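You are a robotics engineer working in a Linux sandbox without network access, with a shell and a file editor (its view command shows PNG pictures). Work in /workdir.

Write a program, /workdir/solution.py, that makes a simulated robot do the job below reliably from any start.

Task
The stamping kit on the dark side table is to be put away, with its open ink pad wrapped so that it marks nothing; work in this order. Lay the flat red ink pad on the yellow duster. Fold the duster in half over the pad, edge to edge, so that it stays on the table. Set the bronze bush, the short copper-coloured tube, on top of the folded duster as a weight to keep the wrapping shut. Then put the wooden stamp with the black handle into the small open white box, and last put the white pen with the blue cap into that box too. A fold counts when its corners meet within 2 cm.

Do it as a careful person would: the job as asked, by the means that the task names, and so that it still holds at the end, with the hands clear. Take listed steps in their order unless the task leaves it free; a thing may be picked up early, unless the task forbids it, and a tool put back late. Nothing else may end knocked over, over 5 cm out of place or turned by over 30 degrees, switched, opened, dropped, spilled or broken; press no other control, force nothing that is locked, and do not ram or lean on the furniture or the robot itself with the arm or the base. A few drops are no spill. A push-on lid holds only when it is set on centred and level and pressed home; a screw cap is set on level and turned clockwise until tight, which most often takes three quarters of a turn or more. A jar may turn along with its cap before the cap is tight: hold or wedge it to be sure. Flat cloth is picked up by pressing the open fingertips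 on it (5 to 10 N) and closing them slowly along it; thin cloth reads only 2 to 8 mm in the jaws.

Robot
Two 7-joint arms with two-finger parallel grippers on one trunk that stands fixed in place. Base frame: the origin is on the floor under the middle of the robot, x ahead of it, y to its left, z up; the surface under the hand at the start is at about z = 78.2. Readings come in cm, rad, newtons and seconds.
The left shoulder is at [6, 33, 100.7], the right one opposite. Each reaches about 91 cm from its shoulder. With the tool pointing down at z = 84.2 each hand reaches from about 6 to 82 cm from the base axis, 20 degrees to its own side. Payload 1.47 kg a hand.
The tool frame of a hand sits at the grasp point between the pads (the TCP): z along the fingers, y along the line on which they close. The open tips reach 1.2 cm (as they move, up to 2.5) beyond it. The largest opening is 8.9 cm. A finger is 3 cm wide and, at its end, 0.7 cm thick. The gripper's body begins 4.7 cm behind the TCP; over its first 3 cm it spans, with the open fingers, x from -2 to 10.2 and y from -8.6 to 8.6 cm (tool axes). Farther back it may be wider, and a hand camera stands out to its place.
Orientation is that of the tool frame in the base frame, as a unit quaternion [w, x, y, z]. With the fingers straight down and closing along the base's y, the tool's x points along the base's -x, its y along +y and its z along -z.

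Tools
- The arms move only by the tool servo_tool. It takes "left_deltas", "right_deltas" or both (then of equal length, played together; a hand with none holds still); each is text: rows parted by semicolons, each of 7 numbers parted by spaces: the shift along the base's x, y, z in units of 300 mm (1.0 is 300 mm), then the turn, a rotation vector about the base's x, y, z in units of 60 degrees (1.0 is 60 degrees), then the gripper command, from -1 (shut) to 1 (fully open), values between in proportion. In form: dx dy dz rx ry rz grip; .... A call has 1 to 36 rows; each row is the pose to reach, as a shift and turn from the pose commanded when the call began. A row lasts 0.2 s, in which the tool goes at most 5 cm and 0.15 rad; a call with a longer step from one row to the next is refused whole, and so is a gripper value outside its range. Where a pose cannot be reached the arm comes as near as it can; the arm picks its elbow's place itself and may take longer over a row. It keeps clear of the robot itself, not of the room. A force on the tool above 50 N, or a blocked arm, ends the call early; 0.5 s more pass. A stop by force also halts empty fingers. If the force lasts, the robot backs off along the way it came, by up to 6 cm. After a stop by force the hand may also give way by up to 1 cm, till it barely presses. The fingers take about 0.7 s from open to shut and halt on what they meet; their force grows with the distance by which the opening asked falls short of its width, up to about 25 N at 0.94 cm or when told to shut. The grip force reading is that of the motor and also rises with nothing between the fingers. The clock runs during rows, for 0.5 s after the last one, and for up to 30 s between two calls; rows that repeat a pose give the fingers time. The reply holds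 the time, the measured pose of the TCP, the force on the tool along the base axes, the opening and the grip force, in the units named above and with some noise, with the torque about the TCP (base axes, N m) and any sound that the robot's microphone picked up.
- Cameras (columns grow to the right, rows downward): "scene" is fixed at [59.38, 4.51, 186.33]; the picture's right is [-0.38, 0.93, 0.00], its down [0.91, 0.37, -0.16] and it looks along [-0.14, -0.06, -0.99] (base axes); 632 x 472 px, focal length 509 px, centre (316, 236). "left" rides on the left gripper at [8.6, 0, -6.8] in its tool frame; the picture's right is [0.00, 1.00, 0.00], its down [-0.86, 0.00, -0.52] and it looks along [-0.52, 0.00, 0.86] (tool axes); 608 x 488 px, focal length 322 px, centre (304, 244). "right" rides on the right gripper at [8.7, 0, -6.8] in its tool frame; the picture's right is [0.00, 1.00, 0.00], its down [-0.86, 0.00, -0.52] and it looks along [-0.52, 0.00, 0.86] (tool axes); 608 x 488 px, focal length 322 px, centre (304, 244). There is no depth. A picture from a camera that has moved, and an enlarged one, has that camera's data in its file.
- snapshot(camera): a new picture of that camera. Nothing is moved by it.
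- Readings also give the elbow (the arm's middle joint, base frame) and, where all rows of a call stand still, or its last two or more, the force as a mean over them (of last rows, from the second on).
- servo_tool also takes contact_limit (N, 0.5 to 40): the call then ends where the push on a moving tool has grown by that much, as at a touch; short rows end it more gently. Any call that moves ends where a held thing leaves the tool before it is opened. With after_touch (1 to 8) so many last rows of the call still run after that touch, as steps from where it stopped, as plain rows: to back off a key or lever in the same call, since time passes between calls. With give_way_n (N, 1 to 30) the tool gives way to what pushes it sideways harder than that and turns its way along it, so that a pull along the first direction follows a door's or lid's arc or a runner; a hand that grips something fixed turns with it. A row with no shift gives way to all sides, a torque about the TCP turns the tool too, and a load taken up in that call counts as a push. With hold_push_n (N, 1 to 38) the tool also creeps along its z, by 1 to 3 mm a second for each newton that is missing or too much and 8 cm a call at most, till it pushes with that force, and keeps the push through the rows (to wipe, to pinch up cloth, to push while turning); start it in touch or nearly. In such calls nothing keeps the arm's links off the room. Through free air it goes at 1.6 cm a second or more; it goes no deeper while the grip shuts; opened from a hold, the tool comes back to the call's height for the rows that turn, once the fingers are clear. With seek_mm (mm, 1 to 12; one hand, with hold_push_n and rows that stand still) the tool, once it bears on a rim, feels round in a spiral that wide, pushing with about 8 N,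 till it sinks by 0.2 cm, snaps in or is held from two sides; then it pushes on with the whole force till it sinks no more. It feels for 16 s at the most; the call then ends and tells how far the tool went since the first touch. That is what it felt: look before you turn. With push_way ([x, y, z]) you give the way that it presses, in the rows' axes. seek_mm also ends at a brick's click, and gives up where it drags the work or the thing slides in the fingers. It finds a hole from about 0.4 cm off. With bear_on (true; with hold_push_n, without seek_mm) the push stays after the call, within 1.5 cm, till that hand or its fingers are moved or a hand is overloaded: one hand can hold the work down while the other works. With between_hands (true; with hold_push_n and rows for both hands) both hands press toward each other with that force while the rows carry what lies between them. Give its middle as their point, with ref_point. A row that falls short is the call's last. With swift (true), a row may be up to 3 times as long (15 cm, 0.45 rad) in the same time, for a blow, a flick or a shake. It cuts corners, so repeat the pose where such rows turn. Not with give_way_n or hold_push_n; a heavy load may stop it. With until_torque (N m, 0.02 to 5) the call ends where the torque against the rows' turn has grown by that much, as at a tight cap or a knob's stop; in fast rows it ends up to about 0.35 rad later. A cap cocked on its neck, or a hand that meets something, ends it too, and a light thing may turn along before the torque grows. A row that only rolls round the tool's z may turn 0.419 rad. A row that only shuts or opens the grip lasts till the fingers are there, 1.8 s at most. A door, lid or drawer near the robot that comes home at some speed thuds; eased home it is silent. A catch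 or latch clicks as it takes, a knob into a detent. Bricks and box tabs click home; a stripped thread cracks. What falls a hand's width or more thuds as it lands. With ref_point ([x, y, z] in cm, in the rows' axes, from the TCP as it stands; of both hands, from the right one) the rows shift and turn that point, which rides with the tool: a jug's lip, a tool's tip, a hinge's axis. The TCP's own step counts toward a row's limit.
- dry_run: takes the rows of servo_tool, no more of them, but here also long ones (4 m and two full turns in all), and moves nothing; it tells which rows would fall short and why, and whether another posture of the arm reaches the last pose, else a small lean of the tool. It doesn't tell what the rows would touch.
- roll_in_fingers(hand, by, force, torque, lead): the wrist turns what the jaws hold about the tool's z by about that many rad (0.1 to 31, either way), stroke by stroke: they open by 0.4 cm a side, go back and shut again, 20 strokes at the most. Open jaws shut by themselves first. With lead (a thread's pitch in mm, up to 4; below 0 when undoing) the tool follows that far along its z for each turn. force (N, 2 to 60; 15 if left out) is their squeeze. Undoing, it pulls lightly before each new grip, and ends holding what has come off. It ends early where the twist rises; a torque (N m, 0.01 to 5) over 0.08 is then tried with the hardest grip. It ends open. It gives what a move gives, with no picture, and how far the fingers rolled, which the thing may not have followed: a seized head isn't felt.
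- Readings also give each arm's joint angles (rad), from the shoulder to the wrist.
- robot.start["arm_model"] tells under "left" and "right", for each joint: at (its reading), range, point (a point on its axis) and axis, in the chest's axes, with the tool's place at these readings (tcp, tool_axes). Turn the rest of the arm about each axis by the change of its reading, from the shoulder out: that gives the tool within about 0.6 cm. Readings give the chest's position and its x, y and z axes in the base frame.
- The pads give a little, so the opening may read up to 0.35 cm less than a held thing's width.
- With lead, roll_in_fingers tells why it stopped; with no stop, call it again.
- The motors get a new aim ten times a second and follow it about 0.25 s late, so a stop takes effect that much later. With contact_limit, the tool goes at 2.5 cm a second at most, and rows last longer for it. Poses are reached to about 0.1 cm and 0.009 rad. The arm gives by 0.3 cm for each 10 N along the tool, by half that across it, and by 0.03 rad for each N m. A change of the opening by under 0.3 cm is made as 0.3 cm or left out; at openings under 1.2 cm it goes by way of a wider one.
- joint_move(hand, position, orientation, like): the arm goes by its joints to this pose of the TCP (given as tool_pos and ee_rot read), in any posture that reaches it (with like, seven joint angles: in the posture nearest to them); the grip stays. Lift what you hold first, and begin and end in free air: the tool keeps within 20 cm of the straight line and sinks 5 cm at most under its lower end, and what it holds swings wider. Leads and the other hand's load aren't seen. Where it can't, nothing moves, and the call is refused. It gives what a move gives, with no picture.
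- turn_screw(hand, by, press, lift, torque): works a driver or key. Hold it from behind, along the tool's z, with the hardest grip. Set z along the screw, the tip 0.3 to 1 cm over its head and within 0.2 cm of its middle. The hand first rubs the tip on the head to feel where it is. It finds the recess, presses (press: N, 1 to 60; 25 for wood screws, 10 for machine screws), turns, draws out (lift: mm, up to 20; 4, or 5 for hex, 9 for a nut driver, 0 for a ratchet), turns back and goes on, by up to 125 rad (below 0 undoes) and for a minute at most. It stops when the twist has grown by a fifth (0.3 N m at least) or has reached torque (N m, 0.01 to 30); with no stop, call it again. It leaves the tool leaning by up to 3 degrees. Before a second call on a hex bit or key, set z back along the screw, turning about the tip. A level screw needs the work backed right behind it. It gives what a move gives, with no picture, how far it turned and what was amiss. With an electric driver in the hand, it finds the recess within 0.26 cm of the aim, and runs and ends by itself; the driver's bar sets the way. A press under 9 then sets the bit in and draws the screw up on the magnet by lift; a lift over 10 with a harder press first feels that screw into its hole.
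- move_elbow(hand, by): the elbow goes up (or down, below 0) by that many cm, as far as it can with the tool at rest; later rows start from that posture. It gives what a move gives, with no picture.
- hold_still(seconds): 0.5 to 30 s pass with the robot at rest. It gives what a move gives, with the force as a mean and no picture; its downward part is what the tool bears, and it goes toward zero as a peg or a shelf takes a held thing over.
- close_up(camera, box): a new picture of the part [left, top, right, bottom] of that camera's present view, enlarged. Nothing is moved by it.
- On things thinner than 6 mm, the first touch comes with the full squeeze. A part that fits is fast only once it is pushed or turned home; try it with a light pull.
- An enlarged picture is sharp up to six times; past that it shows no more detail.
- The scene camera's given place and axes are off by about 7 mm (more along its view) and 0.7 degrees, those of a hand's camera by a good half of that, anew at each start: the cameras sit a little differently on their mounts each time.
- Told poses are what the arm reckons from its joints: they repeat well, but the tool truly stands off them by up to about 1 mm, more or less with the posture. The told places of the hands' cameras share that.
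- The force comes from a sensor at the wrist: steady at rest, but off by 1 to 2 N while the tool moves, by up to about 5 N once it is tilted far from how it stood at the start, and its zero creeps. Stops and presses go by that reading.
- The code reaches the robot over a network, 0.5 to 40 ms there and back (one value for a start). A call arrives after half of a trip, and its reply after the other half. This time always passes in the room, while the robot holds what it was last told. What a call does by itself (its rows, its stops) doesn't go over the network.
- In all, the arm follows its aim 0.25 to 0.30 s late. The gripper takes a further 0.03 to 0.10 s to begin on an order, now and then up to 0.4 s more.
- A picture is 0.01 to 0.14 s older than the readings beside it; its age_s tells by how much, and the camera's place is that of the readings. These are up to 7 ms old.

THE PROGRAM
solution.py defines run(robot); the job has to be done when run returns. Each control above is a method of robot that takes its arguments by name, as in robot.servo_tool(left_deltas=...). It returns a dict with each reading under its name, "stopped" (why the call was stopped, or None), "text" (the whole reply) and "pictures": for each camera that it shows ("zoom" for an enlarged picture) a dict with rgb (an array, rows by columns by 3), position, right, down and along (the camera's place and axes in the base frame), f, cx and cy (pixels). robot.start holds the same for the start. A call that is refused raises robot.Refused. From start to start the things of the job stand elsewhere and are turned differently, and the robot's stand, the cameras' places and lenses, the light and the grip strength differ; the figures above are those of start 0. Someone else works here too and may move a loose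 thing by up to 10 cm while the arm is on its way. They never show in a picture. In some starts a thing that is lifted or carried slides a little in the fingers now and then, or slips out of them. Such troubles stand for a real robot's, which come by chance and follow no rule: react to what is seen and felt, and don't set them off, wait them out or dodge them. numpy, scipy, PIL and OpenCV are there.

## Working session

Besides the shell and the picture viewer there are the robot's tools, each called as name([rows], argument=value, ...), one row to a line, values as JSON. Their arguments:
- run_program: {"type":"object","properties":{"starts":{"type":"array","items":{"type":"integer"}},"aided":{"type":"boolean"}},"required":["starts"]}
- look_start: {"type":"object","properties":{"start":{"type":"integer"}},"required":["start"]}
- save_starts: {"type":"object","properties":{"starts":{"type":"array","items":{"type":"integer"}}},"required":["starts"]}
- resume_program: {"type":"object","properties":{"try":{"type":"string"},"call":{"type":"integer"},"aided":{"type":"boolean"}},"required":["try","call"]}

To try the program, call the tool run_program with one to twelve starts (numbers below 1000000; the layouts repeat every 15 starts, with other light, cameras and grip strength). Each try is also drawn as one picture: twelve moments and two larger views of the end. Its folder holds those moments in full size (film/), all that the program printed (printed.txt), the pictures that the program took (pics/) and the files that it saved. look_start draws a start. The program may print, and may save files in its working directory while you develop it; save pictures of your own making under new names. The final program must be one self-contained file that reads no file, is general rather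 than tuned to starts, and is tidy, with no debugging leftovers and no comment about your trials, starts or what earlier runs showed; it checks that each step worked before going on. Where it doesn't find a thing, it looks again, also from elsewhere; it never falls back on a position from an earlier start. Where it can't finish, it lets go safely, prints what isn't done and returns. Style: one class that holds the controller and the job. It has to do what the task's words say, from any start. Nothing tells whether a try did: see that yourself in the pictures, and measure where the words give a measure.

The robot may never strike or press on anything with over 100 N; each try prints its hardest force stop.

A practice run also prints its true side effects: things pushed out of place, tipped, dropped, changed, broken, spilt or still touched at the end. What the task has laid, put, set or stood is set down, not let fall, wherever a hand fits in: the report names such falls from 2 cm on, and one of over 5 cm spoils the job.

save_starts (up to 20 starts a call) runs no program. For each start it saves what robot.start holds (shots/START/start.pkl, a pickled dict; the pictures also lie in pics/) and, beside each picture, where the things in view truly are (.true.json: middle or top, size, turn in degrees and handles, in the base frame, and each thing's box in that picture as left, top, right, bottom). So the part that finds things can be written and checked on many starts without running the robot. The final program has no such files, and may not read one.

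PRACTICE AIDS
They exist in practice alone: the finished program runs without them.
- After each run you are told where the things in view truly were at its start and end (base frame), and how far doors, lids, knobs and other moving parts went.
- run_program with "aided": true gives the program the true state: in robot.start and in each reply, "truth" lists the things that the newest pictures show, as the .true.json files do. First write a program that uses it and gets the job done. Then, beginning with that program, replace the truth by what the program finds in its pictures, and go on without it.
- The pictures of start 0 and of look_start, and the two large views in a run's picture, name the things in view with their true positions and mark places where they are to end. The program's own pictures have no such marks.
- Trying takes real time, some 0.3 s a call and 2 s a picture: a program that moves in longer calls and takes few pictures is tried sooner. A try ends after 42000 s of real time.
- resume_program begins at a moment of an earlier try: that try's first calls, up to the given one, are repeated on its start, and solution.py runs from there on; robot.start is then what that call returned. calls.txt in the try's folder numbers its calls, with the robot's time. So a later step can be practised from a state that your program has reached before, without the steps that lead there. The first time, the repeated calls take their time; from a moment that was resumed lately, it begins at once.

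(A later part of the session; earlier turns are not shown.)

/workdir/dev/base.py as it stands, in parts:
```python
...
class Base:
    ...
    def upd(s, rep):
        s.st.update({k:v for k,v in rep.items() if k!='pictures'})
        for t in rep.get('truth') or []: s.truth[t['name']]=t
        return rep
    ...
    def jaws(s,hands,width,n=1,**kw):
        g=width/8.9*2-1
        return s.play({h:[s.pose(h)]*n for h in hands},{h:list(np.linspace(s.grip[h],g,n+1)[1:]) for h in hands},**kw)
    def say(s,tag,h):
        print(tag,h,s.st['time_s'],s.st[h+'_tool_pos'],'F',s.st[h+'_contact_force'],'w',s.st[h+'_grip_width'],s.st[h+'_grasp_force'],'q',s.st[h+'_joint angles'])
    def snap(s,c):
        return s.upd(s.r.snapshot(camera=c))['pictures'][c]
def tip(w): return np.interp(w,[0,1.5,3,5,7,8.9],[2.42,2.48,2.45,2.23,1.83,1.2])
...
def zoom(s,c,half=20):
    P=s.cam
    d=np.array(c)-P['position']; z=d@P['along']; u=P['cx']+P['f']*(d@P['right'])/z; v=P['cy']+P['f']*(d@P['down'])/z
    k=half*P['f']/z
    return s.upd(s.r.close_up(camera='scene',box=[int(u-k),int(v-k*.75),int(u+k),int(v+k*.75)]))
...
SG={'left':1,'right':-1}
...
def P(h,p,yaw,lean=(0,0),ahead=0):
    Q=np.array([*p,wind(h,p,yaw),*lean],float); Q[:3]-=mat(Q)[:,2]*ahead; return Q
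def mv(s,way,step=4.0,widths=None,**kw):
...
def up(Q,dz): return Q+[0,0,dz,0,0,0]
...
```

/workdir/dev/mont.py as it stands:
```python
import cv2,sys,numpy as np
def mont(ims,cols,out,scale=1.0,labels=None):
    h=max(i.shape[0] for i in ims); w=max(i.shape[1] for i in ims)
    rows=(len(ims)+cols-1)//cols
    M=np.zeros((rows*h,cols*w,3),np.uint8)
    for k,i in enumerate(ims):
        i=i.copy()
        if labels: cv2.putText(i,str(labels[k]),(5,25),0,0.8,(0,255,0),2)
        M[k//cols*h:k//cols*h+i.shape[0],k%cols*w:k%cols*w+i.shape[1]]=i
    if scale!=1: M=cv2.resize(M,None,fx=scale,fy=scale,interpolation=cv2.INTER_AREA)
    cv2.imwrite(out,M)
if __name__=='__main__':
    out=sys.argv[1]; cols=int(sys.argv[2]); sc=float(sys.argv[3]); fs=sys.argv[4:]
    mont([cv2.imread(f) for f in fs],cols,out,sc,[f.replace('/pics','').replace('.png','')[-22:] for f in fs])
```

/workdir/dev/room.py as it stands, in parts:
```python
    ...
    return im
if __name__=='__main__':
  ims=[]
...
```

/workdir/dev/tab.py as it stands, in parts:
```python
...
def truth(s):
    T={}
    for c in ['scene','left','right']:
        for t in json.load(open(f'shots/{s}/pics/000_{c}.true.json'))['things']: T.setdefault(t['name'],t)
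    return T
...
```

View /tmp/a.png

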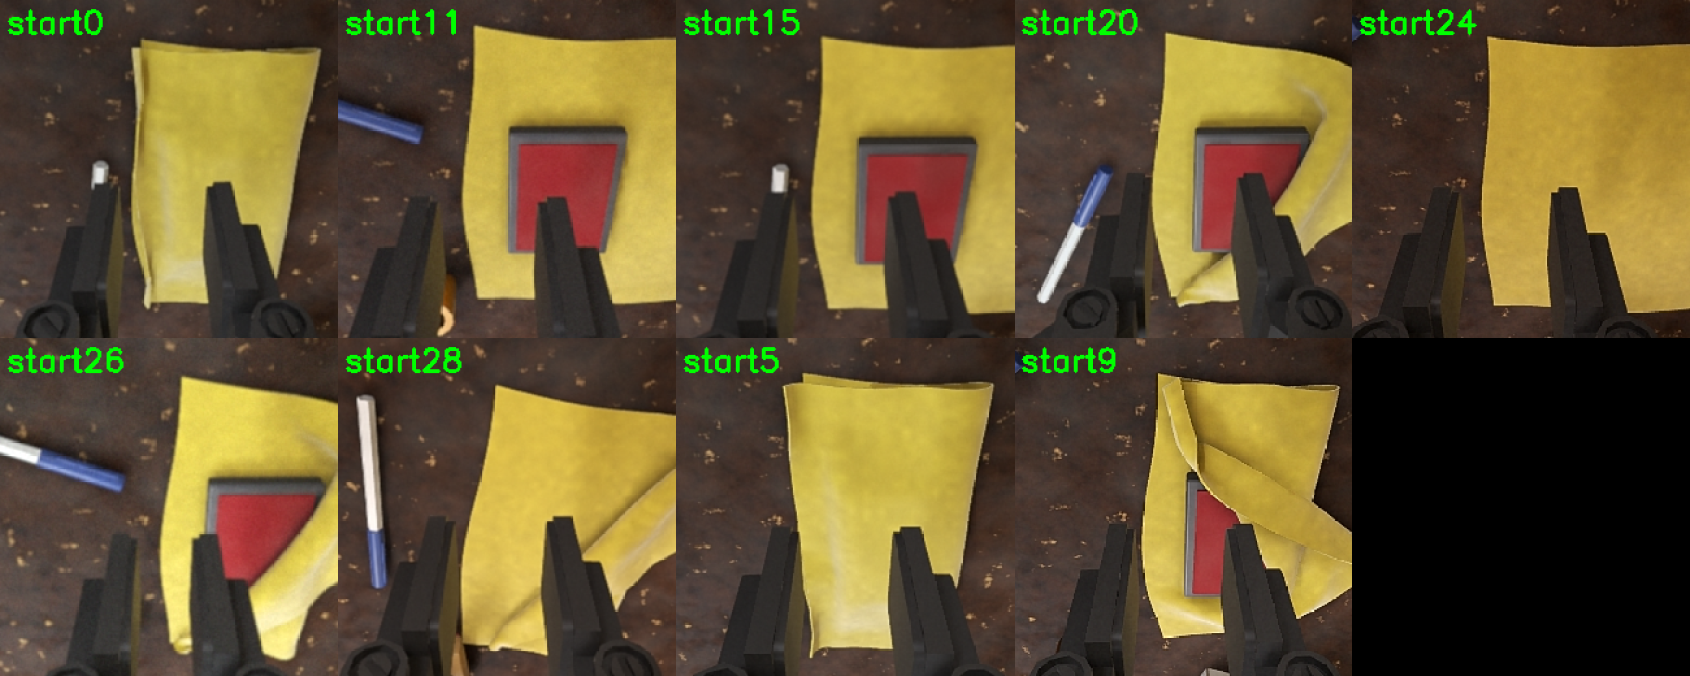

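```bash
cd /workdir; grep -h STOP runs/006_start24/log.txt runs/006_start28/log.txt | grep -v "changed by"
cat > dev/e5.py <<'E'
import builtins
def print(*a): builtins.print(*a,file=open('log.txt','a'))
def run(robot):
    s=Base(robot); s.cam=robot.start['pictures']['scene']; D=[]
    Z=s.truth['side table top']['top'][2]; H=('left','right')
    def keep(tag,c,rep=None):
        pic=s.snap(c) if rep is None else rep['pictures'][c]
        D.append(dict(tag=tag,cam=c,pic=dict(pic),st={k:v for k,v in s.st.items() if k not in('truth','text')},truth=dict(s.truth)))
        pickle.dump(D,open('data.pkl','wb'))
    for c in ('scene',)+H: keep('start',c,robot.start)
    mv(s,{h:[P(h,[36,SG[h]*17,Z+22],SG[h]*np.pi/3)] for h in H})
    for h in H: keep('cal1',h)
    mv(s,{h:[P(h,[42,SG[h]*15,Z+13],SG[h]*np.pi*5/6)] for h in H})
    for h in H: keep('cal2',h)
    park={h:P(h,[27,SG[h]*16,Z+26],0) for h in H}
    mv(s,{h:[park[h]] for h in H}); s.say('park','left'); s.say('park','right'); print(s.st['left_elbow'],s.st['right_elbow'])
    keep('park','scene'); keep('table','zoom',zoom(s,np.array(s.truth['side table top']['top'])-[3,0,0],48))
    keep('stampzoom','zoom',zoom(s,s.truth['paid stamp']['centre'],12))
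    for h,n,dy,z,w in (('left','red ink pad',0,0.2,7),('left','ballpoint pen',0,0.15,1),('right','bronze bush',0,1.0,4.4),('right','paid stamp',np.pi/2,5.0,2.6),('right','small white box',0,None,0)):
        if h=='right' and n=='bronze bush': mv(s,{'left':[park['left']]})
        t=s.truth[n]; p=t['centre']; yaw=np.radians(t['yaw'])+dy; yaw=SG[h]*((SG[h]*yaw)%np.pi)
        G=P(h,[p[0],p[1],Z+13],yaw); mv(s,{h:[G]},widths=[min(8.9,w+3.5)]); keep('over '+n,h)
        if z is None: continue
        t=s.truth[n]; print(n,p,t['centre']); p=t['centre'];yaw=np.radians(t['yaw'])+dy; yaw=SG[h]*((SG[h]*yaw)%np.pi)
        G=P(h,[p[0],p[1],Z+13],yaw); B=G.copy(); B[2]=Z+z+tip(w)
        mv(s,{h:[G,B]}); s.jaws([h],0); s.say(n,h); mv(s,{h:[up(B,4)]}); keep('held '+n,h); s.say(n,h)
        mv(s,{h:[B]},step=0.5,contact_limit=3); s.jaws([h],min(8.9,w+2.5)); mv(s,{h:[G]})
    p=np.array(s.truth['paid stamp']['centre'])
    mv(s,{'right':[P('right',[p[0],p[1]+12,Z+16],-np.pi/2,(0,0))]},widths=[8.9]); pic=s.snap('right'); d=p-pic['position']; u=304+pic['f']*(d@pic['right'])/(d@pic['along']); v=244+pic['f']*(d@pic['down'])/(d@pic['along'])
    keep('stampside','zoom',s.upd(robot.close_up(camera='right',box=[int(u-75),int(v-60),int(u+75),int(v+60)])))
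E
cat dev/base.py dev/e5.py > solution.py
```

```text
STOP stopped in row 1 (left hand): the held thing left the tool; the commanded pose is now the measured one
STOP stopped in row 6 (left hand): the held thing left the tool; the commanded pose is now the measured one
```

run_program(starts=[0,12,24,16,7,28], aided=true)

```text
start 0: the program ran to its end; ended at 66 s after 52 calls; force stops 0; side effects: none; picture: runs/007_start0/film.png
truly, at the start (base frame, cm): red ink pad middle [41.1, 20.6, 78.8], turned -96.0 degrees; yellow duster middle [50.9, -5.2, 78.2], its own corners [[62.2, 6.0, 78.3], [40.4, 6.3, 78.3], [40.1, -15.7, 78.3], [61.9, -16.0, 78.3]], 100% lying open; side table top top [48.1, -5.0, 78.2], turned -179.0 degrees; bronze bush middle [29.1, -38.4, 79.7], turned -84.0 degrees; paid stamp middle [38.9, -37.4, 82.1], turned 82.0 degrees; small white box middle [53.4, -29.1, 81.7], turned 66.0 degrees; ballpoint pen middle [36.9, -8.8, 78.6], turned -99.0 degrees; picking list middle [58.8, 20.1, 78.2], its own corners [[47.5, 26.3, 78.2], [49.3, 11.6, 78.2], [70.1, 14.0, 78.2], [68.4, 28.7, 78.2]], 100% lying open; mini oven flex middle [71.0, -44.5, 109.4]
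truly, at the end (base frame, cm): red ink pad middle [41.1, 20.7, 78.8], turned -96.0 degrees; yellow duster middle [50.9, -5.2, 78.2], its own corners [[62.2, 6.0, 78.3], [40.4, 6.3, 78.3], [40.1, -15.7, 78.3], [61.9, -16.0, 78.3]], 100% lying open; side table top top [48.1, -5.0, 78.2], turned -179.0 degrees; bronze bush middle [29.4, -38.5, 79.7], turned -84.0 degrees; paid stamp middle [38.9, -37.3, 82.1], turned 83.0 degrees; small white box middle [59.1, -35.5, 81.7], turned 67.0 degrees; ballpoint pen middle [37.0, -8.8, 78.6], turned -99.0 degrees; microwave flex middle [70.9, -42.2, 95.2]; mini oven flex middle [71.0, -44.5, 109.4]; picking list middle [58.8, 20.1, 78.2], its own corners [[47.5, 26.3, 78.2], [49.3, 11.6, 78.2], [70.1, 14.0, 78.2], [68.4, 28.7, 78.2]], 100% lying open; microwave door middle [35.1, -68.0, 100.5], turned to 0.0 degrees (shut 0.0, open 100.0)
truly, parts that move: microwave door turns from 0 (shut) to 100 (open) degrees: 0 at the start, 0 to 0 on the way, 0 at the end

start 12: the program ran to its end; ended at 61 s after 52 calls; force stops 0; side effects: none; picture: runs/007_start12/film.png
truly, at the start (base frame, cm): red ink pad middle [42.0, 22.2, 79.6], turned -151.0 degrees; yellow duster middle [56.2, -0.3, 79.0], its own corners [[66.3, 12.1, 79.0], [44.6, 10.0, 79.0], [46.5, -11.9, 79.0], [68.2, -9.9, 79.0]], 100% lying open; side table top top [53.4, -0.4, 78.9], turned -173.0 degrees; bronze bush middle [36.7, -13.4, 80.4], turned 173.0 degrees; paid stamp middle [39.2, -32.6, 82.8], turned -172.0 degrees; small white box middle [71.4, -27.2, 82.4], turned -27.0 degrees; ballpoint pen middle [43.0, -15.3, 79.4], turned 106.0 degrees; picking list middle [61.4, 25.7, 78.9], its own corners [[49.5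, 30.6, 79.0], [52.8, 16.2, 78.9], [73.2, 20.8, 78.9], [70.0, 35.2, 78.9]], 100% lying open; office light switch middle [68.0, 54.7, 116.5], turned to 50.0 degrees (shut 0.0, open 50.0)
truly, at the end (base frame, cm): red ink pad middle [42.0, 22.2, 79.6], turned -151.0 degrees; yellow duster middle [56.2, -0.3, 79.0], its own corners [[66.3, 12.1, 79.0], [44.6, 10.0, 79.0], [46.5, -11.9, 79.0], [68.2, -9.9, 79.0]], 100% lying open; side table top top [53.4, -0.4, 78.9], turned -173.0 degrees; bronze bush middle [36.7, -13.4, 80.4], turned 173.0 degrees; paid stamp middle [39.1, -32.6, 82.8], turned -173.0 degrees; small white box middle [71.4, -27.2, 82.4], turned -27.0 degrees; ballpoint pen middle [43.1, -15.4, 79.4], turned 106.0 degrees; microwave flex middle [79.9, -35.0, 96.0]; picking list middle [61.4, 25.7, 78.9], its own corners [[49.5, 30.6, 79.0], [52.8, 16.2, 78.9], [73.2, 20.8, 78.9], [70.0, 35.2, 78.9]], 100% lying open
truly, parts that move: office light switch turns from 0 (shut) to 50 (open) degrees: 50 at the start, 50 to 50 on the way, 50 at the end; microwave door turns from 0 (shut) to 100 (open) degrees: 0 at the start, 0 to 0 on the way, 0 at the end

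start 24: the program crashed; ended at 11 s after 9 calls; force stops 0; side effects: none; picture: runs/007_start24/film.png
truly, at the start (base frame, cm): red ink pad middle [28.4, 19.7, 79.2], turned -86.0 degrees; yellow duster middle [52.4, -3.8, 78.6], its own corners [[62.9, 8.2, 78.6], [41.2, 7.0, 78.7], [42.3, -15.0, 78.6], [64.1, -13.8, 78.7]], 100% lying open; side table top top [49.6, -3.8, 78.6], turned -175.0 degrees; bronze bush middle [36.7, -16.7, 80.1], turned 164.0 degrees; paid stamp middle [33.1, -37.7, 82.5], turned -35.0 degrees; small white box middle [52.6, -27.1, 82.1], turned 70.0 degrees; ballpoint pen middle [28.9, 3.4, 79.0], turned 35.0 degrees; picking list middle [58.6, 22.0, 78.6], its own corners [[46.9, 27.3, 78.6], [49.6, 12.8, 78.6], [70.2, 16.7, 78.6], [67.5, 31.2, 78.6]], 100% lying open
truly, at the end (base frame, cm): red ink pad middle [28.4, 19.7, 79.2], turned -86.0 degrees; yellow duster middle [52.4, -3.8, 78.6], its own corners [[62.9, 8.2, 78.6], [41.2, 7.0, 78.7], [42.3, -15.0, 78.6], [64.1, -13.8, 78.7]], 100% lying open; side table top top [49.6, -3.8, 78.6], turned -175.0 degrees; bronze bush middle [36.7, -16.7, 80.1], turned 164.0 degrees; paid stamp middle [33.1, -37.7, 82.5], turned -35.0 degrees; small white box middle [52.6, -27.1, 82.1], turned 70.0 degrees; ballpoint pen middle [28.9, 3.4, 79.0], turned 35.0 degrees; picking list middle [58.6, 22.0, 78.6], its own corners [[46.9, 27.3, 78.6], [49.6, 12.8, 78.6], [70.2, 16.7, 78.6], [67.5, 31.2, 78.6]], 100% lying open
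Traceback (most recent call last):
  File "solution.py", line 117, in run
    keep('park','scene'); keep('table','zoom',zoom(s,np.array(s.truth['side table top']['top'])-[3,0,0],48))
                                              ~~~~^^^^^^^^^^^^^^^^^^^^^^^^^^^^^^^^^^^^^^^^^^^^^^^^^^^^^^^^^
  File "solution.py", line 60, in zoom
    return s.upd(s.r.close_up(camera='scene',box=[int(u-k),int(v-k*.75),int(u+k),int(v+k*.75)]))
                 ~~~~~~~~~~~~^^^^^^^^^^^^^^^^^^^^^^^^^^^^^^^^^^^^^^^^^^^^^^^^^^^^^^^^^^^^^^^^^^
Refused: 473 is not a number from 0 to 472

start 16: the program ran to its end; ended at 58 s after 52 calls; force stops 0; side effects: none; picture: runs/007_start16/film.png
truly, at the start (base frame, cm): red ink pad middle [37.6, 21.0, 79.0], turned 6.0 degrees; yellow duster middle [59.8, -2.7, 78.4], its own corners [[70.7, 8.8, 78.4], [48.9, 8.4, 78.5], [49.3, -13.6, 78.4], [71.0, -13.2, 78.5]], 100% lying open; side table top top [57.0, -2.6, 78.4], turned -178.0 degrees; bronze bush middle [41.9, -29.4, 79.9], turned -113.0 degrees; paid stamp middle [37.6, -36.2, 82.3], turned -16.0 degrees; small white box middle [62.4, -26.8, 81.9], turned -29.0 degrees; ballpoint pen middle [36.7, -7.2, 78.8], turned 56.0 degrees
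truly, at the end (base frame, cm): red ink pad middle [37.6, 20.9, 79.0], turned 6.0 degrees; yellow duster middle [59.8, -2.7, 78.4], its own corners [[70.7, 8.8, 78.4], [48.9, 8.4, 78.5], [49.3, -13.6, 78.4], [71.0, -13.2, 78.5]], 100% lying open; side table top top [57.0, -2.6, 78.4], turned -178.0 degrees; bronze bush middle [41.8, -29.3, 79.9], turned -114.0 degrees; paid stamp middle [37.6, -36.3, 82.3], turned -16.0 degrees; small white box middle [62.4, -26.8, 81.9], turned -29.0 degrees; ballpoint pen middle [36.8, -7.3, 78.8], turned 56.0 degrees; microwave door middle [45.9, -66.0, 100.7], turned to 0.0 degrees (shut 0.0, open 100.0)
truly, parts that move: microwave door turns from 0 (shut) to 100 (open) degrees: 0 at the start, 0 to 0 on the way, 0 at the end

start 7: the program ran to its end; ended at 66 s after 52 calls; force stops 0; side effects: none; picture: runs/007_start7/film.png
truly, at the start (base frame, cm): red ink pad middle [43.6, 14.2, 78.6], turned -34.0 degrees; yellow duster middle [66.1, -2.7, 78.0], its own corners [[76.8, 9.2, 78.0], [55.0, 8.2, 78.0], [55.9, -13.8, 78.0], [77.7, -12.8, 78.0]], 100% lying open; side table top top [63.3, -2.6, 77.9], turned -176.0 degrees; bronze bush middle [47.6, -22.3, 79.4], turned 47.0 degrees; paid stamp middle [54.7, -36.7, 81.8], turned -170.0 degrees; small white box middle [77.4, -27.4, 81.4], turned 35.0 degrees; ballpoint pen middle [44.0, -12.9, 78.4], turned 27.0 degrees
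truly, at the end (base frame, cm): red ink pad middle [43.6, 14.2, 78.6], turned -34.0 degrees; yellow duster middle [66.1, -2.7, 78.0], its own corners [[76.8, 9.2, 78.0], [55.0, 8.2, 78.0], [55.9, -13.8, 78.0], [77.7, -12.8, 78.0]], 100% lying open; side table top top [63.3, -2.6, 77.9], turned -176.0 degrees; bronze bush middle [47.7, -22.2, 79.4], turned 47.0 degrees; paid stamp middle [55.3, -36.7, 81.8], turned -162.0 degrees; small white box middle [77.4, -27.4, 81.4], turned 35.0 degrees; ballpoint pen middle [44.1, -12.8, 78.4], turned 27.0 degrees; microwave flex middle [88.2, -38.5, 95.0]; mini oven flex middle [88.4, -40.8, 109.1]; microwave door middle [53.9, -66.3, 100.3], turned to 0.0 degrees (shut 0.0, open 100.0)
truly, parts that move: microwave door turns from 0 (shut) to 100 (open) degrees: 0 at the start, 0 to 0 on the way, 0 at the end

start 28: the program ran to its end; ended at 67 s after 52 calls; force stops 0; side effects: none; picture: runs/007_start28/film.png
truly, at the start (base frame, cm): red ink pad middle [36.0, 23.8, 78.1], turned -164.0 degrees; yellow duster middle [56.0, -3.6, 77.5], its own corners [[66.3, 8.6, 77.5], [44.5, 6.9, 77.6], [46.2, -15.1, 77.5], [67.9, -13.4, 77.6]], 100% lying open; side table top top [53.2, -3.7, 77.5], turned -174.0 degrees; bronze bush middle [54.8, -32.8, 78.9], turned 44.0 degrees; paid stamp middle [37.4, -15.8, 81.3], turned -81.0 degrees; small white box middle [69.5, -28.0, 80.9], turned 131.0 degrees; ballpoint pen middle [32.5, -0.2, 77.9], turned -91.0 degrees; picking list middle [61.6, 22.3, 77.5], its own corners [[49.8, 27.4, 77.5], [52.9, 12.9, 77.5], [73.4, 17.2, 77.5], [70.4, 31.7, 77.5]], 100% lying open; office light switch middle [68.7, 51.2, 115.0], turned to 50.0 degrees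 (shut 0.0, open 50.0)
truly, at the end (base frame, cm): red ink pad middle [36.0, 23.8, 78.1], turned -164.0 degrees; yellow duster middle [56.0, -3.6, 77.5], its own corners [[66.3, 8.6, 77.5], [44.5, 6.9, 77.6], [46.2, -15.1, 77.5], [67.9, -13.4, 77.6]], 100% lying open; side table top top [53.2, -3.7, 77.5], turned -174.0 degrees; bronze bush middle [54.8, -32.8, 78.9], turned 44.0 degrees; paid stamp middle [37.3, -15.7, 81.3], turned -81.0 degrees; small white box middle [69.5, -28.0, 80.9], turned 131.0 degrees; ballpoint pen middle [32.6, -0.3, 77.9], turned -91.0 degrees; picking list middle [61.6, 22.3, 77.5], its own corners [[49.8, 27.4, 77.5], [52.9, 12.9, 77.5], [73.4, 17.2, 77.5], [70.4, 31.7, 77.5]], 100% lying open
truly, parts that move: office light switch turns from 0 (shut) to 50 (open) degrees: 50 at the start, 50 to 50 on the way, 50 at the end; microwave door turns from 0 (shut) to 100 (open) degrees: 0 at the start, 0 to 0 on the way, 0 at the end
```

```bash
cd /workdir; for s in 0 7; do grep -v "changed by" runs/007_start$s/log.txt | sed 's/ q .*//;s/F \[[^]]*\]//' | grep -v "^[a-z ]* \[.*\] \[.*\]$"; done; cat > dev/show.py <<'E'
import pickle,sys; sys.path.insert(0,'dev')
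from mont import mont
import cv2
D=pickle.load(open('runs/007_start12/data.pkl','rb'))
print([(d['tag'],d['pic']['rgb'].shape,round(d['pic']['f'])) for d in D if d['cam']=='zoom'])
D=[d for d in D[3:] if not (d['tag'].startswith('cal') and d['cam']=='left')]
E=pickle.load(open('runs/007_start16/data.pkl','rb'))
D+=[d for d in E if d['tag'] in('over small white box','table')]
mont([cv2.resize(d['pic']['rgb'][...,::-1],(490,385),interpolation=cv2.INTER_AREA) for d in D],4,'/tmp/a.png',1,[d['tag'] for d in D])
E
python3 dev/show.py
```

```text
park left 10.6 [26.95, 15.99, 104.21]  w 8.88 0.1
park right 10.6 [27.02, -16.0, 104.24]  w 8.88 0.1
[-2.31, 46.99, 125.61] [1.62, -50.08, 124.71]
red ink pad left 17.0 [41.05, 20.54, 80.32]  w 7.0 25.1
red ink pad left 17.8 [41.16, 20.6, 84.17]  w 7.0 24.7
ballpoint pen left 29.2 [36.82, -8.88, 80.98]  w 0.96 24.8
ballpoint pen left 30.0 [36.9, -8.73, 84.69]  w 0.96 24.8
bronze bush right 44.2 [29.08, -38.37, 81.46]  w 4.4 25.1
bronze bush right 45.2 [29.09, -38.43, 85.49]  w 4.4 24.8
paid stamp right 54.9 [38.92, -37.39, 85.68]  w 2.88 25.0
paid stamp right 55.7 [38.88, -37.42, 89.72]  w 2.88 24.4
park left 10.5 [26.99, 16.05, 103.89]  w 8.9 0.1
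park right 10.5 [27.06, -16.01, 103.81]  w 8.9 0.0
[1.01, 49.79, 124.81] [-0.7, -48.08, 125.39]
red ink pad left 18.3 [43.6, 14.22, 80.01]  w 7.01 28.2
red ink pad left 19.0 [43.61, 14.17, 83.92]  w 7.01 27.6
ballpoint pen left 29.8 [43.94, -12.92, 80.52]  w 1.02 27.8
ballpoint pen left 31.3 [43.99, -12.93, 84.4]  w 1.02 28.3
bronze bush right 46.1 [47.53, -22.29, 81.21]  w 4.42 27.3
bronze bush right 46.8 [47.57, -22.35, 85.14]  w 4.42 27.5
paid stamp right 55.5 [54.76, -36.7, 85.28]  w 2.88 27.7
STOP stopped in row 2 (right hand): the held thing left the tool; the commanded pose is now the measured one
paid stamp right 56.7 [54.69, -36.64, 89.43]  w 0.0 20.6
[('table', (472, 632, 3), 730), ('stampzoom', (472, 632, 3), 2702), ('stampside', (488, 608, 3), 1307)]
```

View /tmp/a.png

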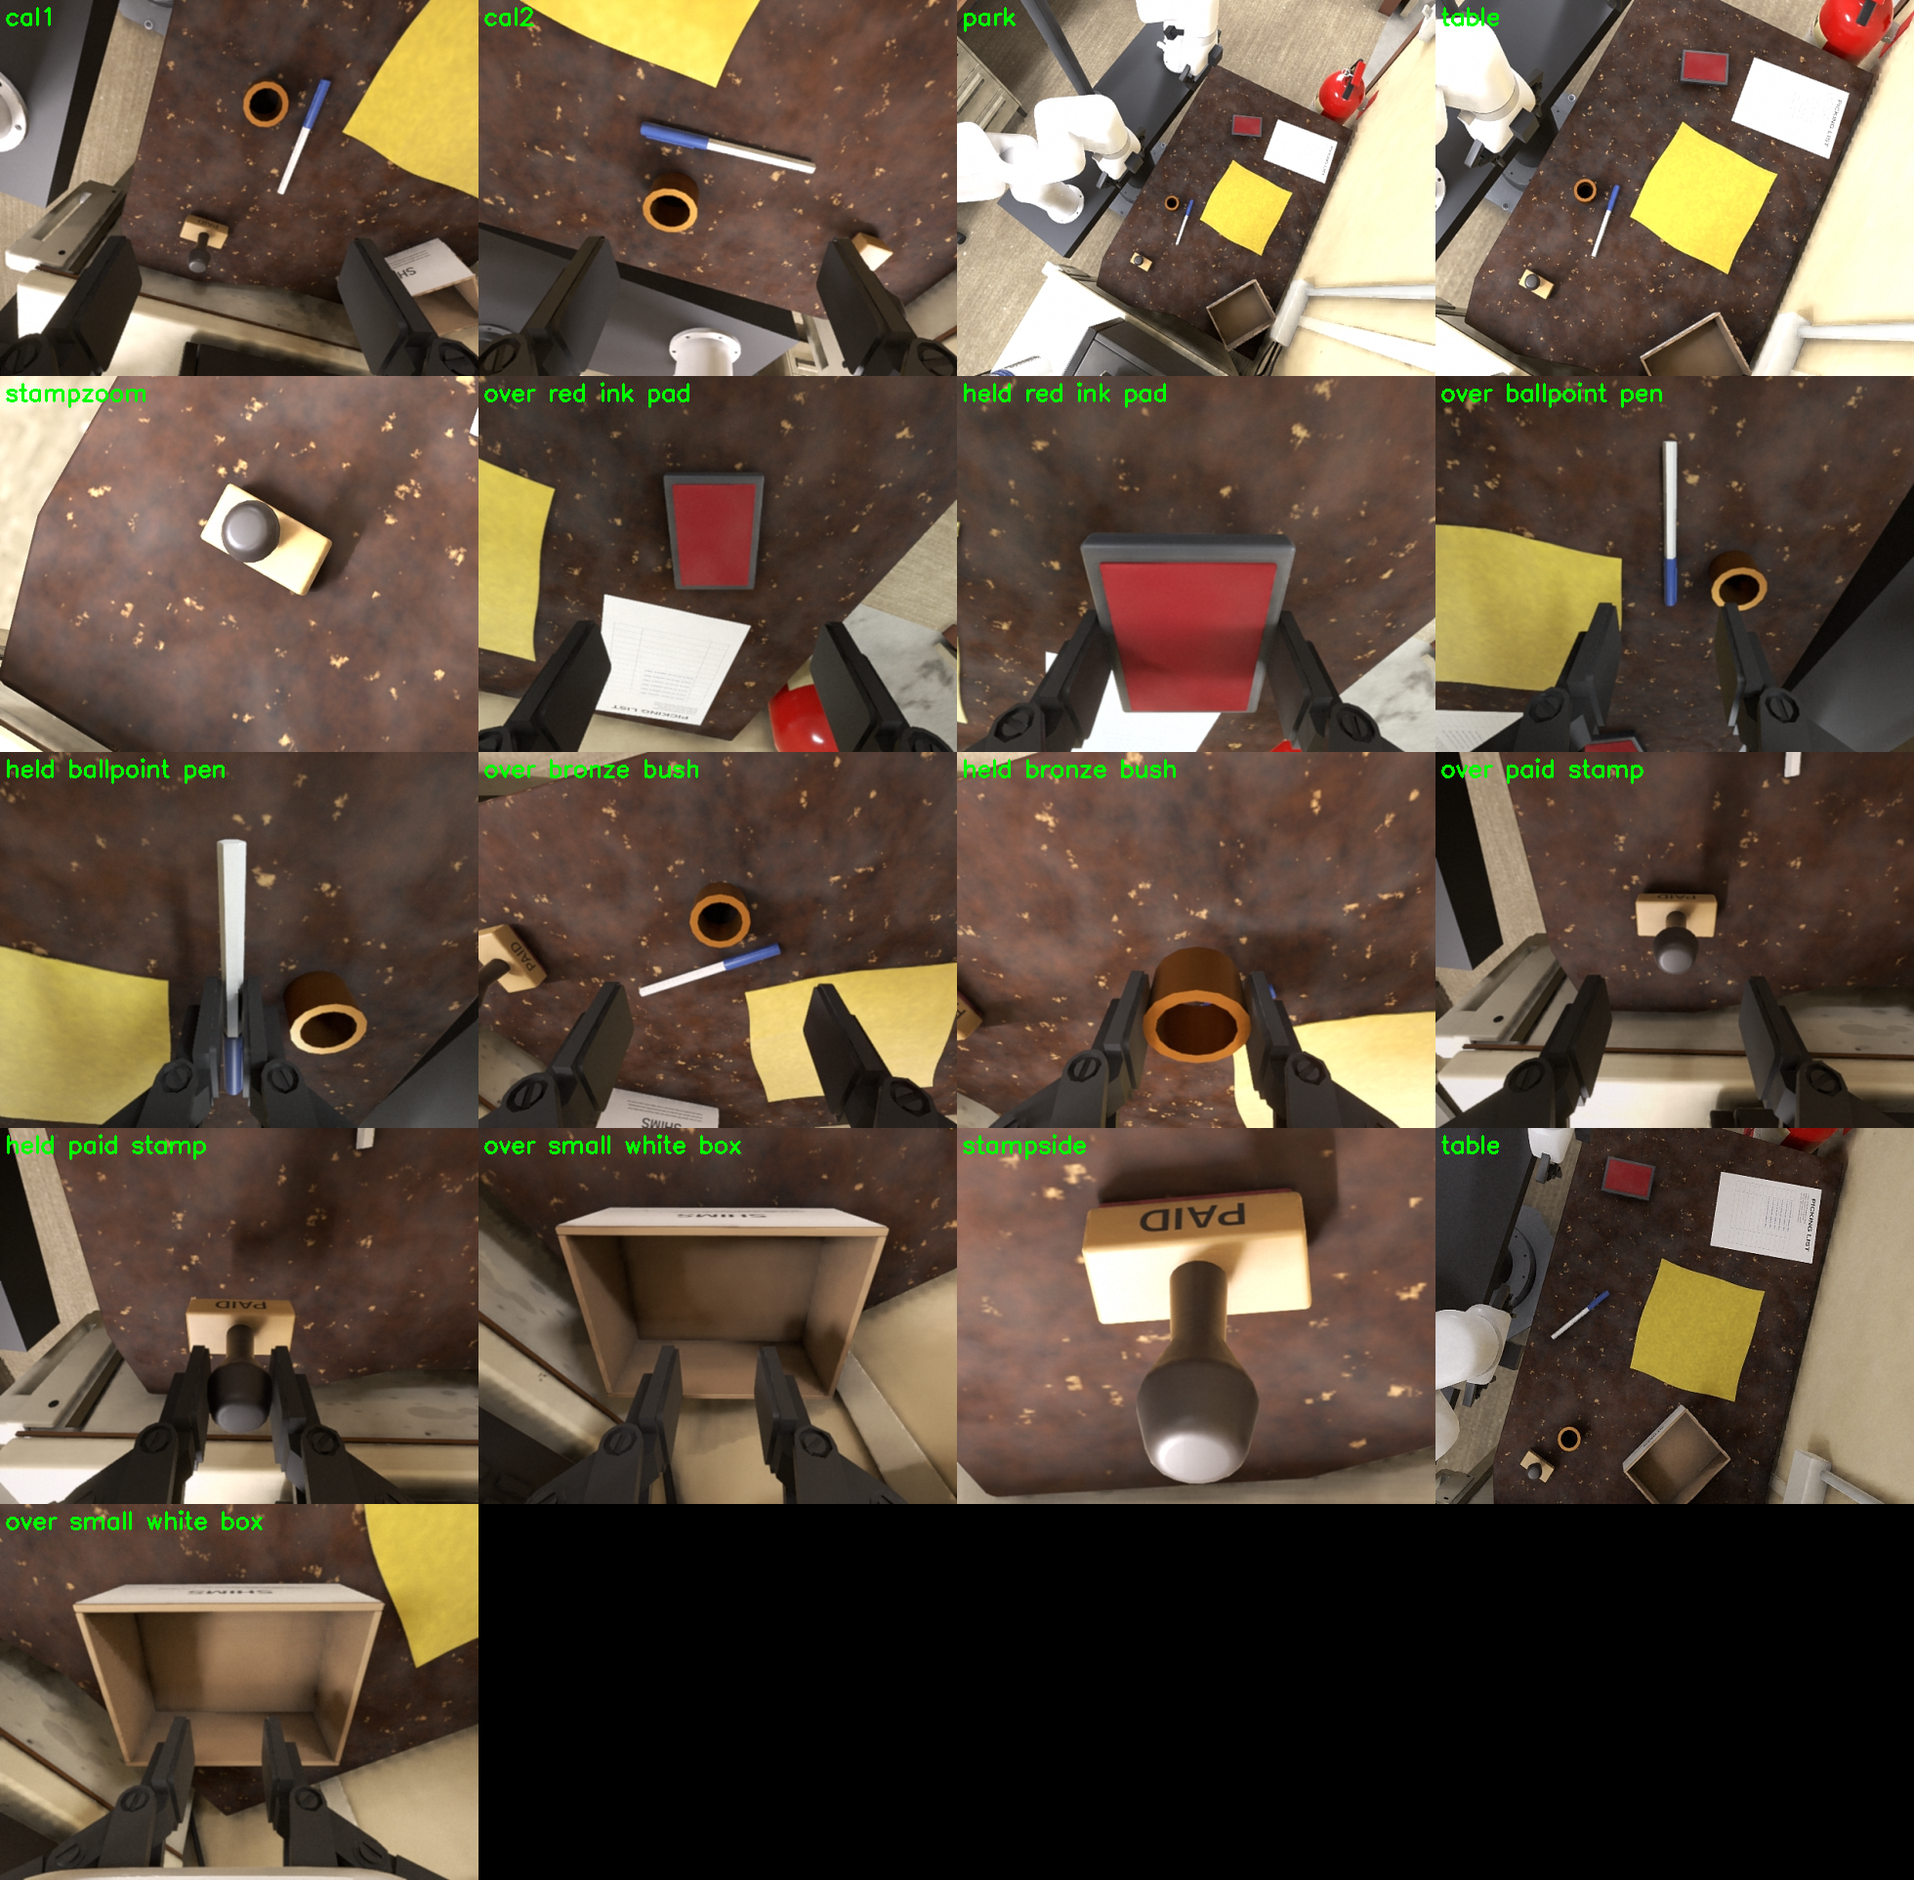

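```bash
cd /workdir
cat > dev/cal.py <<'E'
import pickle,sys,time,itertools; sys.path.insert(0,'dev')
import numpy as np, cv2
from scipy.optimize import least_squares
from scipy.spatial.transform import Rotation as Rot
def view(pic,fix=np.zeros(6)):
    A=np.array([pic['right'],pic['down'],pic['along']],float).T
    return dict(rgb=pic['rgb'],eye=pic['position']+A@fix[:3],axes=A@Rot.from_rotvec(fix[3:]).as_matrix(),f=pic['f'],c=np.array([pic['cx'],pic['cy']])-.5)
def project(v,X):
    d=(X-v['eye'])@v['axes']; return v['c']+v['f']*d[...,:2]/np.maximum(d[...,2:],1e-3)
def onplane(v,px,z):
    d=np.concatenate([(px-v['c'])/v['f'],np.ones_like(px[...,:1])],-1)@v['axes'].T
    return v['eye']+d*(z-v['eye'][2])/d[...,2:]
def grid(lo,hi,res,z):
    x,y=np.meshgrid(np.arange(lo[0],hi[0],res),np.arange(lo[1],hi[1],res),indexing='ij'); return np.stack([x,y,x*0+z],-1)
def warp(v,im,G): return cv2.remap(im,project(v,G).astype('f4'),None,cv2.INTER_LINEAR)
def calibrate(pics,z=78.2):
    names=['scene','left','right']; x=np.zeros(19); x[18]=z
    for reach in (18,4):
        G=grid((15,-55),(90,45),.2,x[18]); V=[view(p,x[6*names.index(c):][:6]) for c,p in pics]; O=[];M=[]
        for v in V:
            g=np.log(v['rgb'][...,0].astype('f4')+20); o=warp(v,cv2.GaussianBlur(g,(0,0),.7),G); m=warp(v,g*0+1,G)>.99
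            low=cv2.medianBlur((o*40).astype('u1'),11).astype('f4')/40
            k=np.ones((21,21),'u1'); flat=(cv2.dilate(low,k)-cv2.erode(low,k)<.45)&(cv2.erode(m.astype('u1'),k)>0)&(low<np.log(170))
            O.append(np.clip(o-low,-.2,.8)*m); M.append(flat)
        pairs=[]
        for a,b in itertools.combinations(range(len(V)),2):
            pts=cv2.goodFeaturesToTrack(O[a],40,.05,12,mask=(M[a]&M[b]).astype('u1')); A=[];B=[]
            for j,i in ([] if pts is None else pts.reshape(-1,2).astype(int)):
                r=10+reach
                if min(i,j)<r or i+r>=G.shape[0] or j+r>=G.shape[1]: continue
                S=cv2.matchTemplate(O[b][i-r:i+r+1,j-r:j+r+1],O[a][i-10:i+11,j-10:j+11],cv2.TM_CCOEFF_NORMED)
                S=cv2.resize(S,None,fx=5,fy=5,interpolation=cv2.INTER_LANCZOS4)
                if S.max()>.7:
                    d=(np.array(np.unravel_index(S.argmax(),S.shape))-len(S)//2)*.04
                    A.append(G[i,j]); B.append(G[i,j]+[*d,0])
            if len(A)>3: pairs.append((a,b,project(V[a],np.array(A)),project(V[b],np.array(B))))
        def res(x):
            V=[view(p,x[6*names.index(c):][:6]) for c,p in pics]
            return np.concatenate([(onplane(V[a],A,x[18])-onplane(V[b],B,x[18]))[:,:2].ravel()/.1 for a,b,A,B in pairs]+[x[:18]/np.tile([.3]*3+[.006]*3,3)])
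        r=least_squares(res,x,loss='soft_l1',x_scale='jac'); x=r.x
    return x,len(r.fun)//2,np.median(abs(r.fun))*.1
if __name__=='__main__':
  np.set_printoptions(precision=2,suppress=True,linewidth=200)
  for s in (0,12,16,7,28,24):
    D=pickle.load(open(f'runs/007_start{s}/data.pkl','rb')); t=time.time()
    x,n,e=calibrate([(d['cam'],d['pic']) for d in D if d['tag'] in('start','cal1','cal2')])
    print(s,n,round(e,3),'z',x[18].round(2),D[0]['truth']['side table top']['top'][2],x[:18].reshape(3,6)[:,:3].ravel(),round(time.time()-t,1))
    pickle.dump(x,open(f'runs/007_start{s}/cal.pkl','wb'))
E
python3 dev/cal.py
```

```text
0 460 0.025 z 77.64 78.2 [-0.11 -0.09  0.22 -0.03 -0.26 -0.35  0.2  -0.09 -0.05] 0.6
12 477 0.006 z 79.04 78.9 [-0.15  0.32 -0.76  0.1  -0.17  0.18  0.06  0.12  0.14] 0.6
16 480 0.005 z 78.24 78.4 [ 0.14 -0.43 -0.08  0.12 -0.42  0.59  0.64  0.01 -0.52] 0.6
7 448 0.009 z 77.66 77.9 [ 0.18  0.56 -0.22 -0.35 -0.57 -0.31 -0.02 -0.35 -0.01] 0.6
28 380 0.034 z 77.56 77.5 [-0.34  0.25 -0.15 -0.25  0.25 -0.12  0.21  0.52  0.41] 0.5
24 364 0.005 z 78.66 78.6 [-0.3  -0.11  0.79  0.18  0.08 -0.17  0.29 -0.09 -0.18] 0.5
```

```bash
cd /workdir; cat > dev/data.py <<'E'
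import pickle,os,sys,json,glob; sys.path.insert(0,'dev')
from tab import truth
def start_pics():
    for s in sorted(map(int,os.listdir('shots'))):
        d=pickle.load(open(f'shots/{s}/start.pkl','rb'))
        for c in ('scene','left','right'): yield dict(s=s,tag='start',cam=c,pic=d['pictures'][c],st=d,truth=truth(s))
def run_pics():
    for s in (0,12,16,7,28):
        for d in pickle.load(open(f'runs/007_start{s}/data.pkl','rb'))[3:]:
            d['s']=s; yield d
E
cat > dev/stats.py <<'E'
from data import *; from cal import *
from mont import mont
import itertools
S={}; ims=[]
def put(n,v,X,ref):
    px=project(v,np.array(X,float)).round().astype(int).reshape(-1,2); h,w,_=v['rgb'].shape
    if (px<2).any() or (px[:,0]>w-3).any() or (px[:,1]>(h-3 if w!=608 else 290)).any(): return
    c=np.median(v['rgb'][px[:,1],px[:,0]],0)+4.0
    S.setdefault(n,[]).append([c[0],c[0]/ref[0],1-c[1]/c[0],1-c[2]/c[1],1-c[1]/c[0]*ref[0]/ref[1],1-c[2]/c[1]*ref[1]/ref[2]])
for d in itertools.chain(start_pics(),run_pics()):
    if d['tag'].startswith('held'): continue
    v=view(d['pic']); T=d['truth']; Z=T['side table top']['top'][2]
    o=warp(v,v['rgb'],grid(np.array(T['side table top']['top'][:2])-[24,35],np.array(T['side table top']['top'][:2])+[18,35],.5,Z)).reshape(-1,3); o=o[o.sum(1)>0]; ref=np.median(o[o[:,0]<130],0)+4.0
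    def L(n,pts):
        a=np.radians(T[n]['yaw']); R=np.array([[np.cos(a),-np.sin(a),0],[np.sin(a),np.cos(a),0],[0,0,1]]); return np.array(pts,float)@R.T+[*T[n]['centre'][:2],Z]
    S.setdefault('ref',[]).append([ref[0],1,1-ref[1]/ref[0],1-ref[2]/ref[1],0,0])
    for k in range(3): put('table',v,np.array(T['side table top']['top'])+[[-26,-20],[-26,20],[19,0]][k]+[0] if False else np.array(T['side table top']['top'])+np.array([[-24,-10,0],[-3,14,0],[19,0,0]][k]),ref)
    put('red',v,L('red ink pad',[[0,0,1.3]]),ref)
    for c in T['yellow duster']['corners']: put('yellow',v,np.array(c)*.7+.3*np.array(T['yellow duster']['centre']),ref)
    put('boxin',v,L('small white box',[[0,0,7]]),ref)
    for k in (-1,1): put('boxin2',v,L('small white box',[[k*3.5,k*5.5,7]]),ref)
    if d['cam']!='scene':
        put('wood',v,L('paid stamp',[[-2,0,1.8],[2,0,1.8],[2.2,0,1.8]]),ref); put('knob',v,L('paid stamp',[[0,0,6.5]]),ref)
    if (d['s'],d['cam'],d['tag']) in [(12,'scene','start'),(16,'scene','start'),(5,'scene','start'),(4,'right','start'),(12,'right','over small white box'),(28,'right','over small white box'),(0,'right','over small white box'),(7,'right','over bronze bush')]:
        c=cv2.GaussianBlur(v['rgb'].astype('f4'),(0,0),.7)+4; f=1-c[...,2]/c[...,1]*ref[1]/ref[2]
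        ims.append(cv2.applyColorMap(np.clip((f+.1)*425,0,255).astype('u1'),cv2.COLORMAP_TURBO))
np.set_printoptions(precision=2,suppress=True,linewidth=200)
print('R | R/ref | 1-G/R | 1-B/G | rel 1-G/R | rel 1-B/G')
for n,a in S.items(): print(n,len(a),*np.percentile(a,[2,15,50,85,98],axis=0).T)
mont(ims,4,'/tmp/a.png',.7)
E
python3 dev/stats.py
```

```text
R | R/ref | 1-G/R | 1-B/G | rel 1-G/R | rel 1-B/G
ref 185 [ 50.68  58.    65.    83.4  108.  ] [1. 1. 1. 1. 1.] [0.19 0.22 0.25 0.27 0.3 ] [0.12 0.14 0.17 0.19 0.23] [0. 0. 0. 0. 0.] [0. 0. 0. 0. 0.]
table 310 [ 38.18  49.    60.    77.   127.74] [0.73 0.84 0.93 1.07 2.34] [0.08 0.2  0.26 0.3  0.34] [0.05 0.12 0.17 0.22 0.27] [-0.23 -0.06  0.01  0.07  0.12] [-0.13 -0.06  0.    0.06  0.13]
red 116 [111.6  125.5  140.   162.75 180.1 ] [2.03 2.11 2.24 2.41 2.57] [0.61 0.65 0.68 0.7  0.72] [-0.08 -0.05 -0.02  0.02  0.04] [0.49 0.53 0.57 0.59 0.62] [-0.3  -0.26 -0.22 -0.18 -0.16]
yellow 430 [156.16 176.   198.   223.   258.  ] [2.67 2.98 3.14 3.3  3.49] [0.07 0.11 0.13 0.16 0.19] [0.51 0.56 0.61 0.64 0.65] [-0.21 -0.18 -0.15 -0.13 -0.1 ] [0.41 0.47 0.53 0.56 0.58]
boxin 60 [ 54.    65.55  83.   103.3  121.46] [0.92 1.13 1.34 1.78 1.98] [0.18 0.21 0.24 0.27 0.29] [0.22 0.25 0.29 0.35 0.43] [-0.07 -0.05 -0.02  0.02  0.05] [0.06 0.09 0.15 0.23 0.31]
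boxin2 119 [ 27.    41.    57.    82.3  134.92] [0.48 0.67 0.94 1.4  2.06] [0.16 0.2  0.24 0.31 0.37] [0.2  0.22 0.32 0.44 0.53] [-0.1  -0.06 -0.    0.07  0.13] [0.03 0.07 0.18 0.32 0.42]
wood 63 [ 54.96 136.7  209.   238.4  259.  ] [0.64 1.9  2.87 3.18 3.33] [0.   0.12 0.16 0.22 0.29] [0.06 0.18 0.28 0.35 0.43] [-0.36 -0.18 -0.12 -0.03  0.04] [-0.15  0.03  0.13  0.21  0.29]
knob 54 [ 48.06  61.85  83.5  107.2  205.02] [0.66 0.83 1.15 1.4  2.58] [0.05 0.07 0.11 0.17 0.24] [0.01 0.04 0.07 0.12 0.2 ] [-0.26 -0.24 -0.2  -0.1  -0.01] [-0.22 -0.17 -0.13 -0.05  0.05]
```

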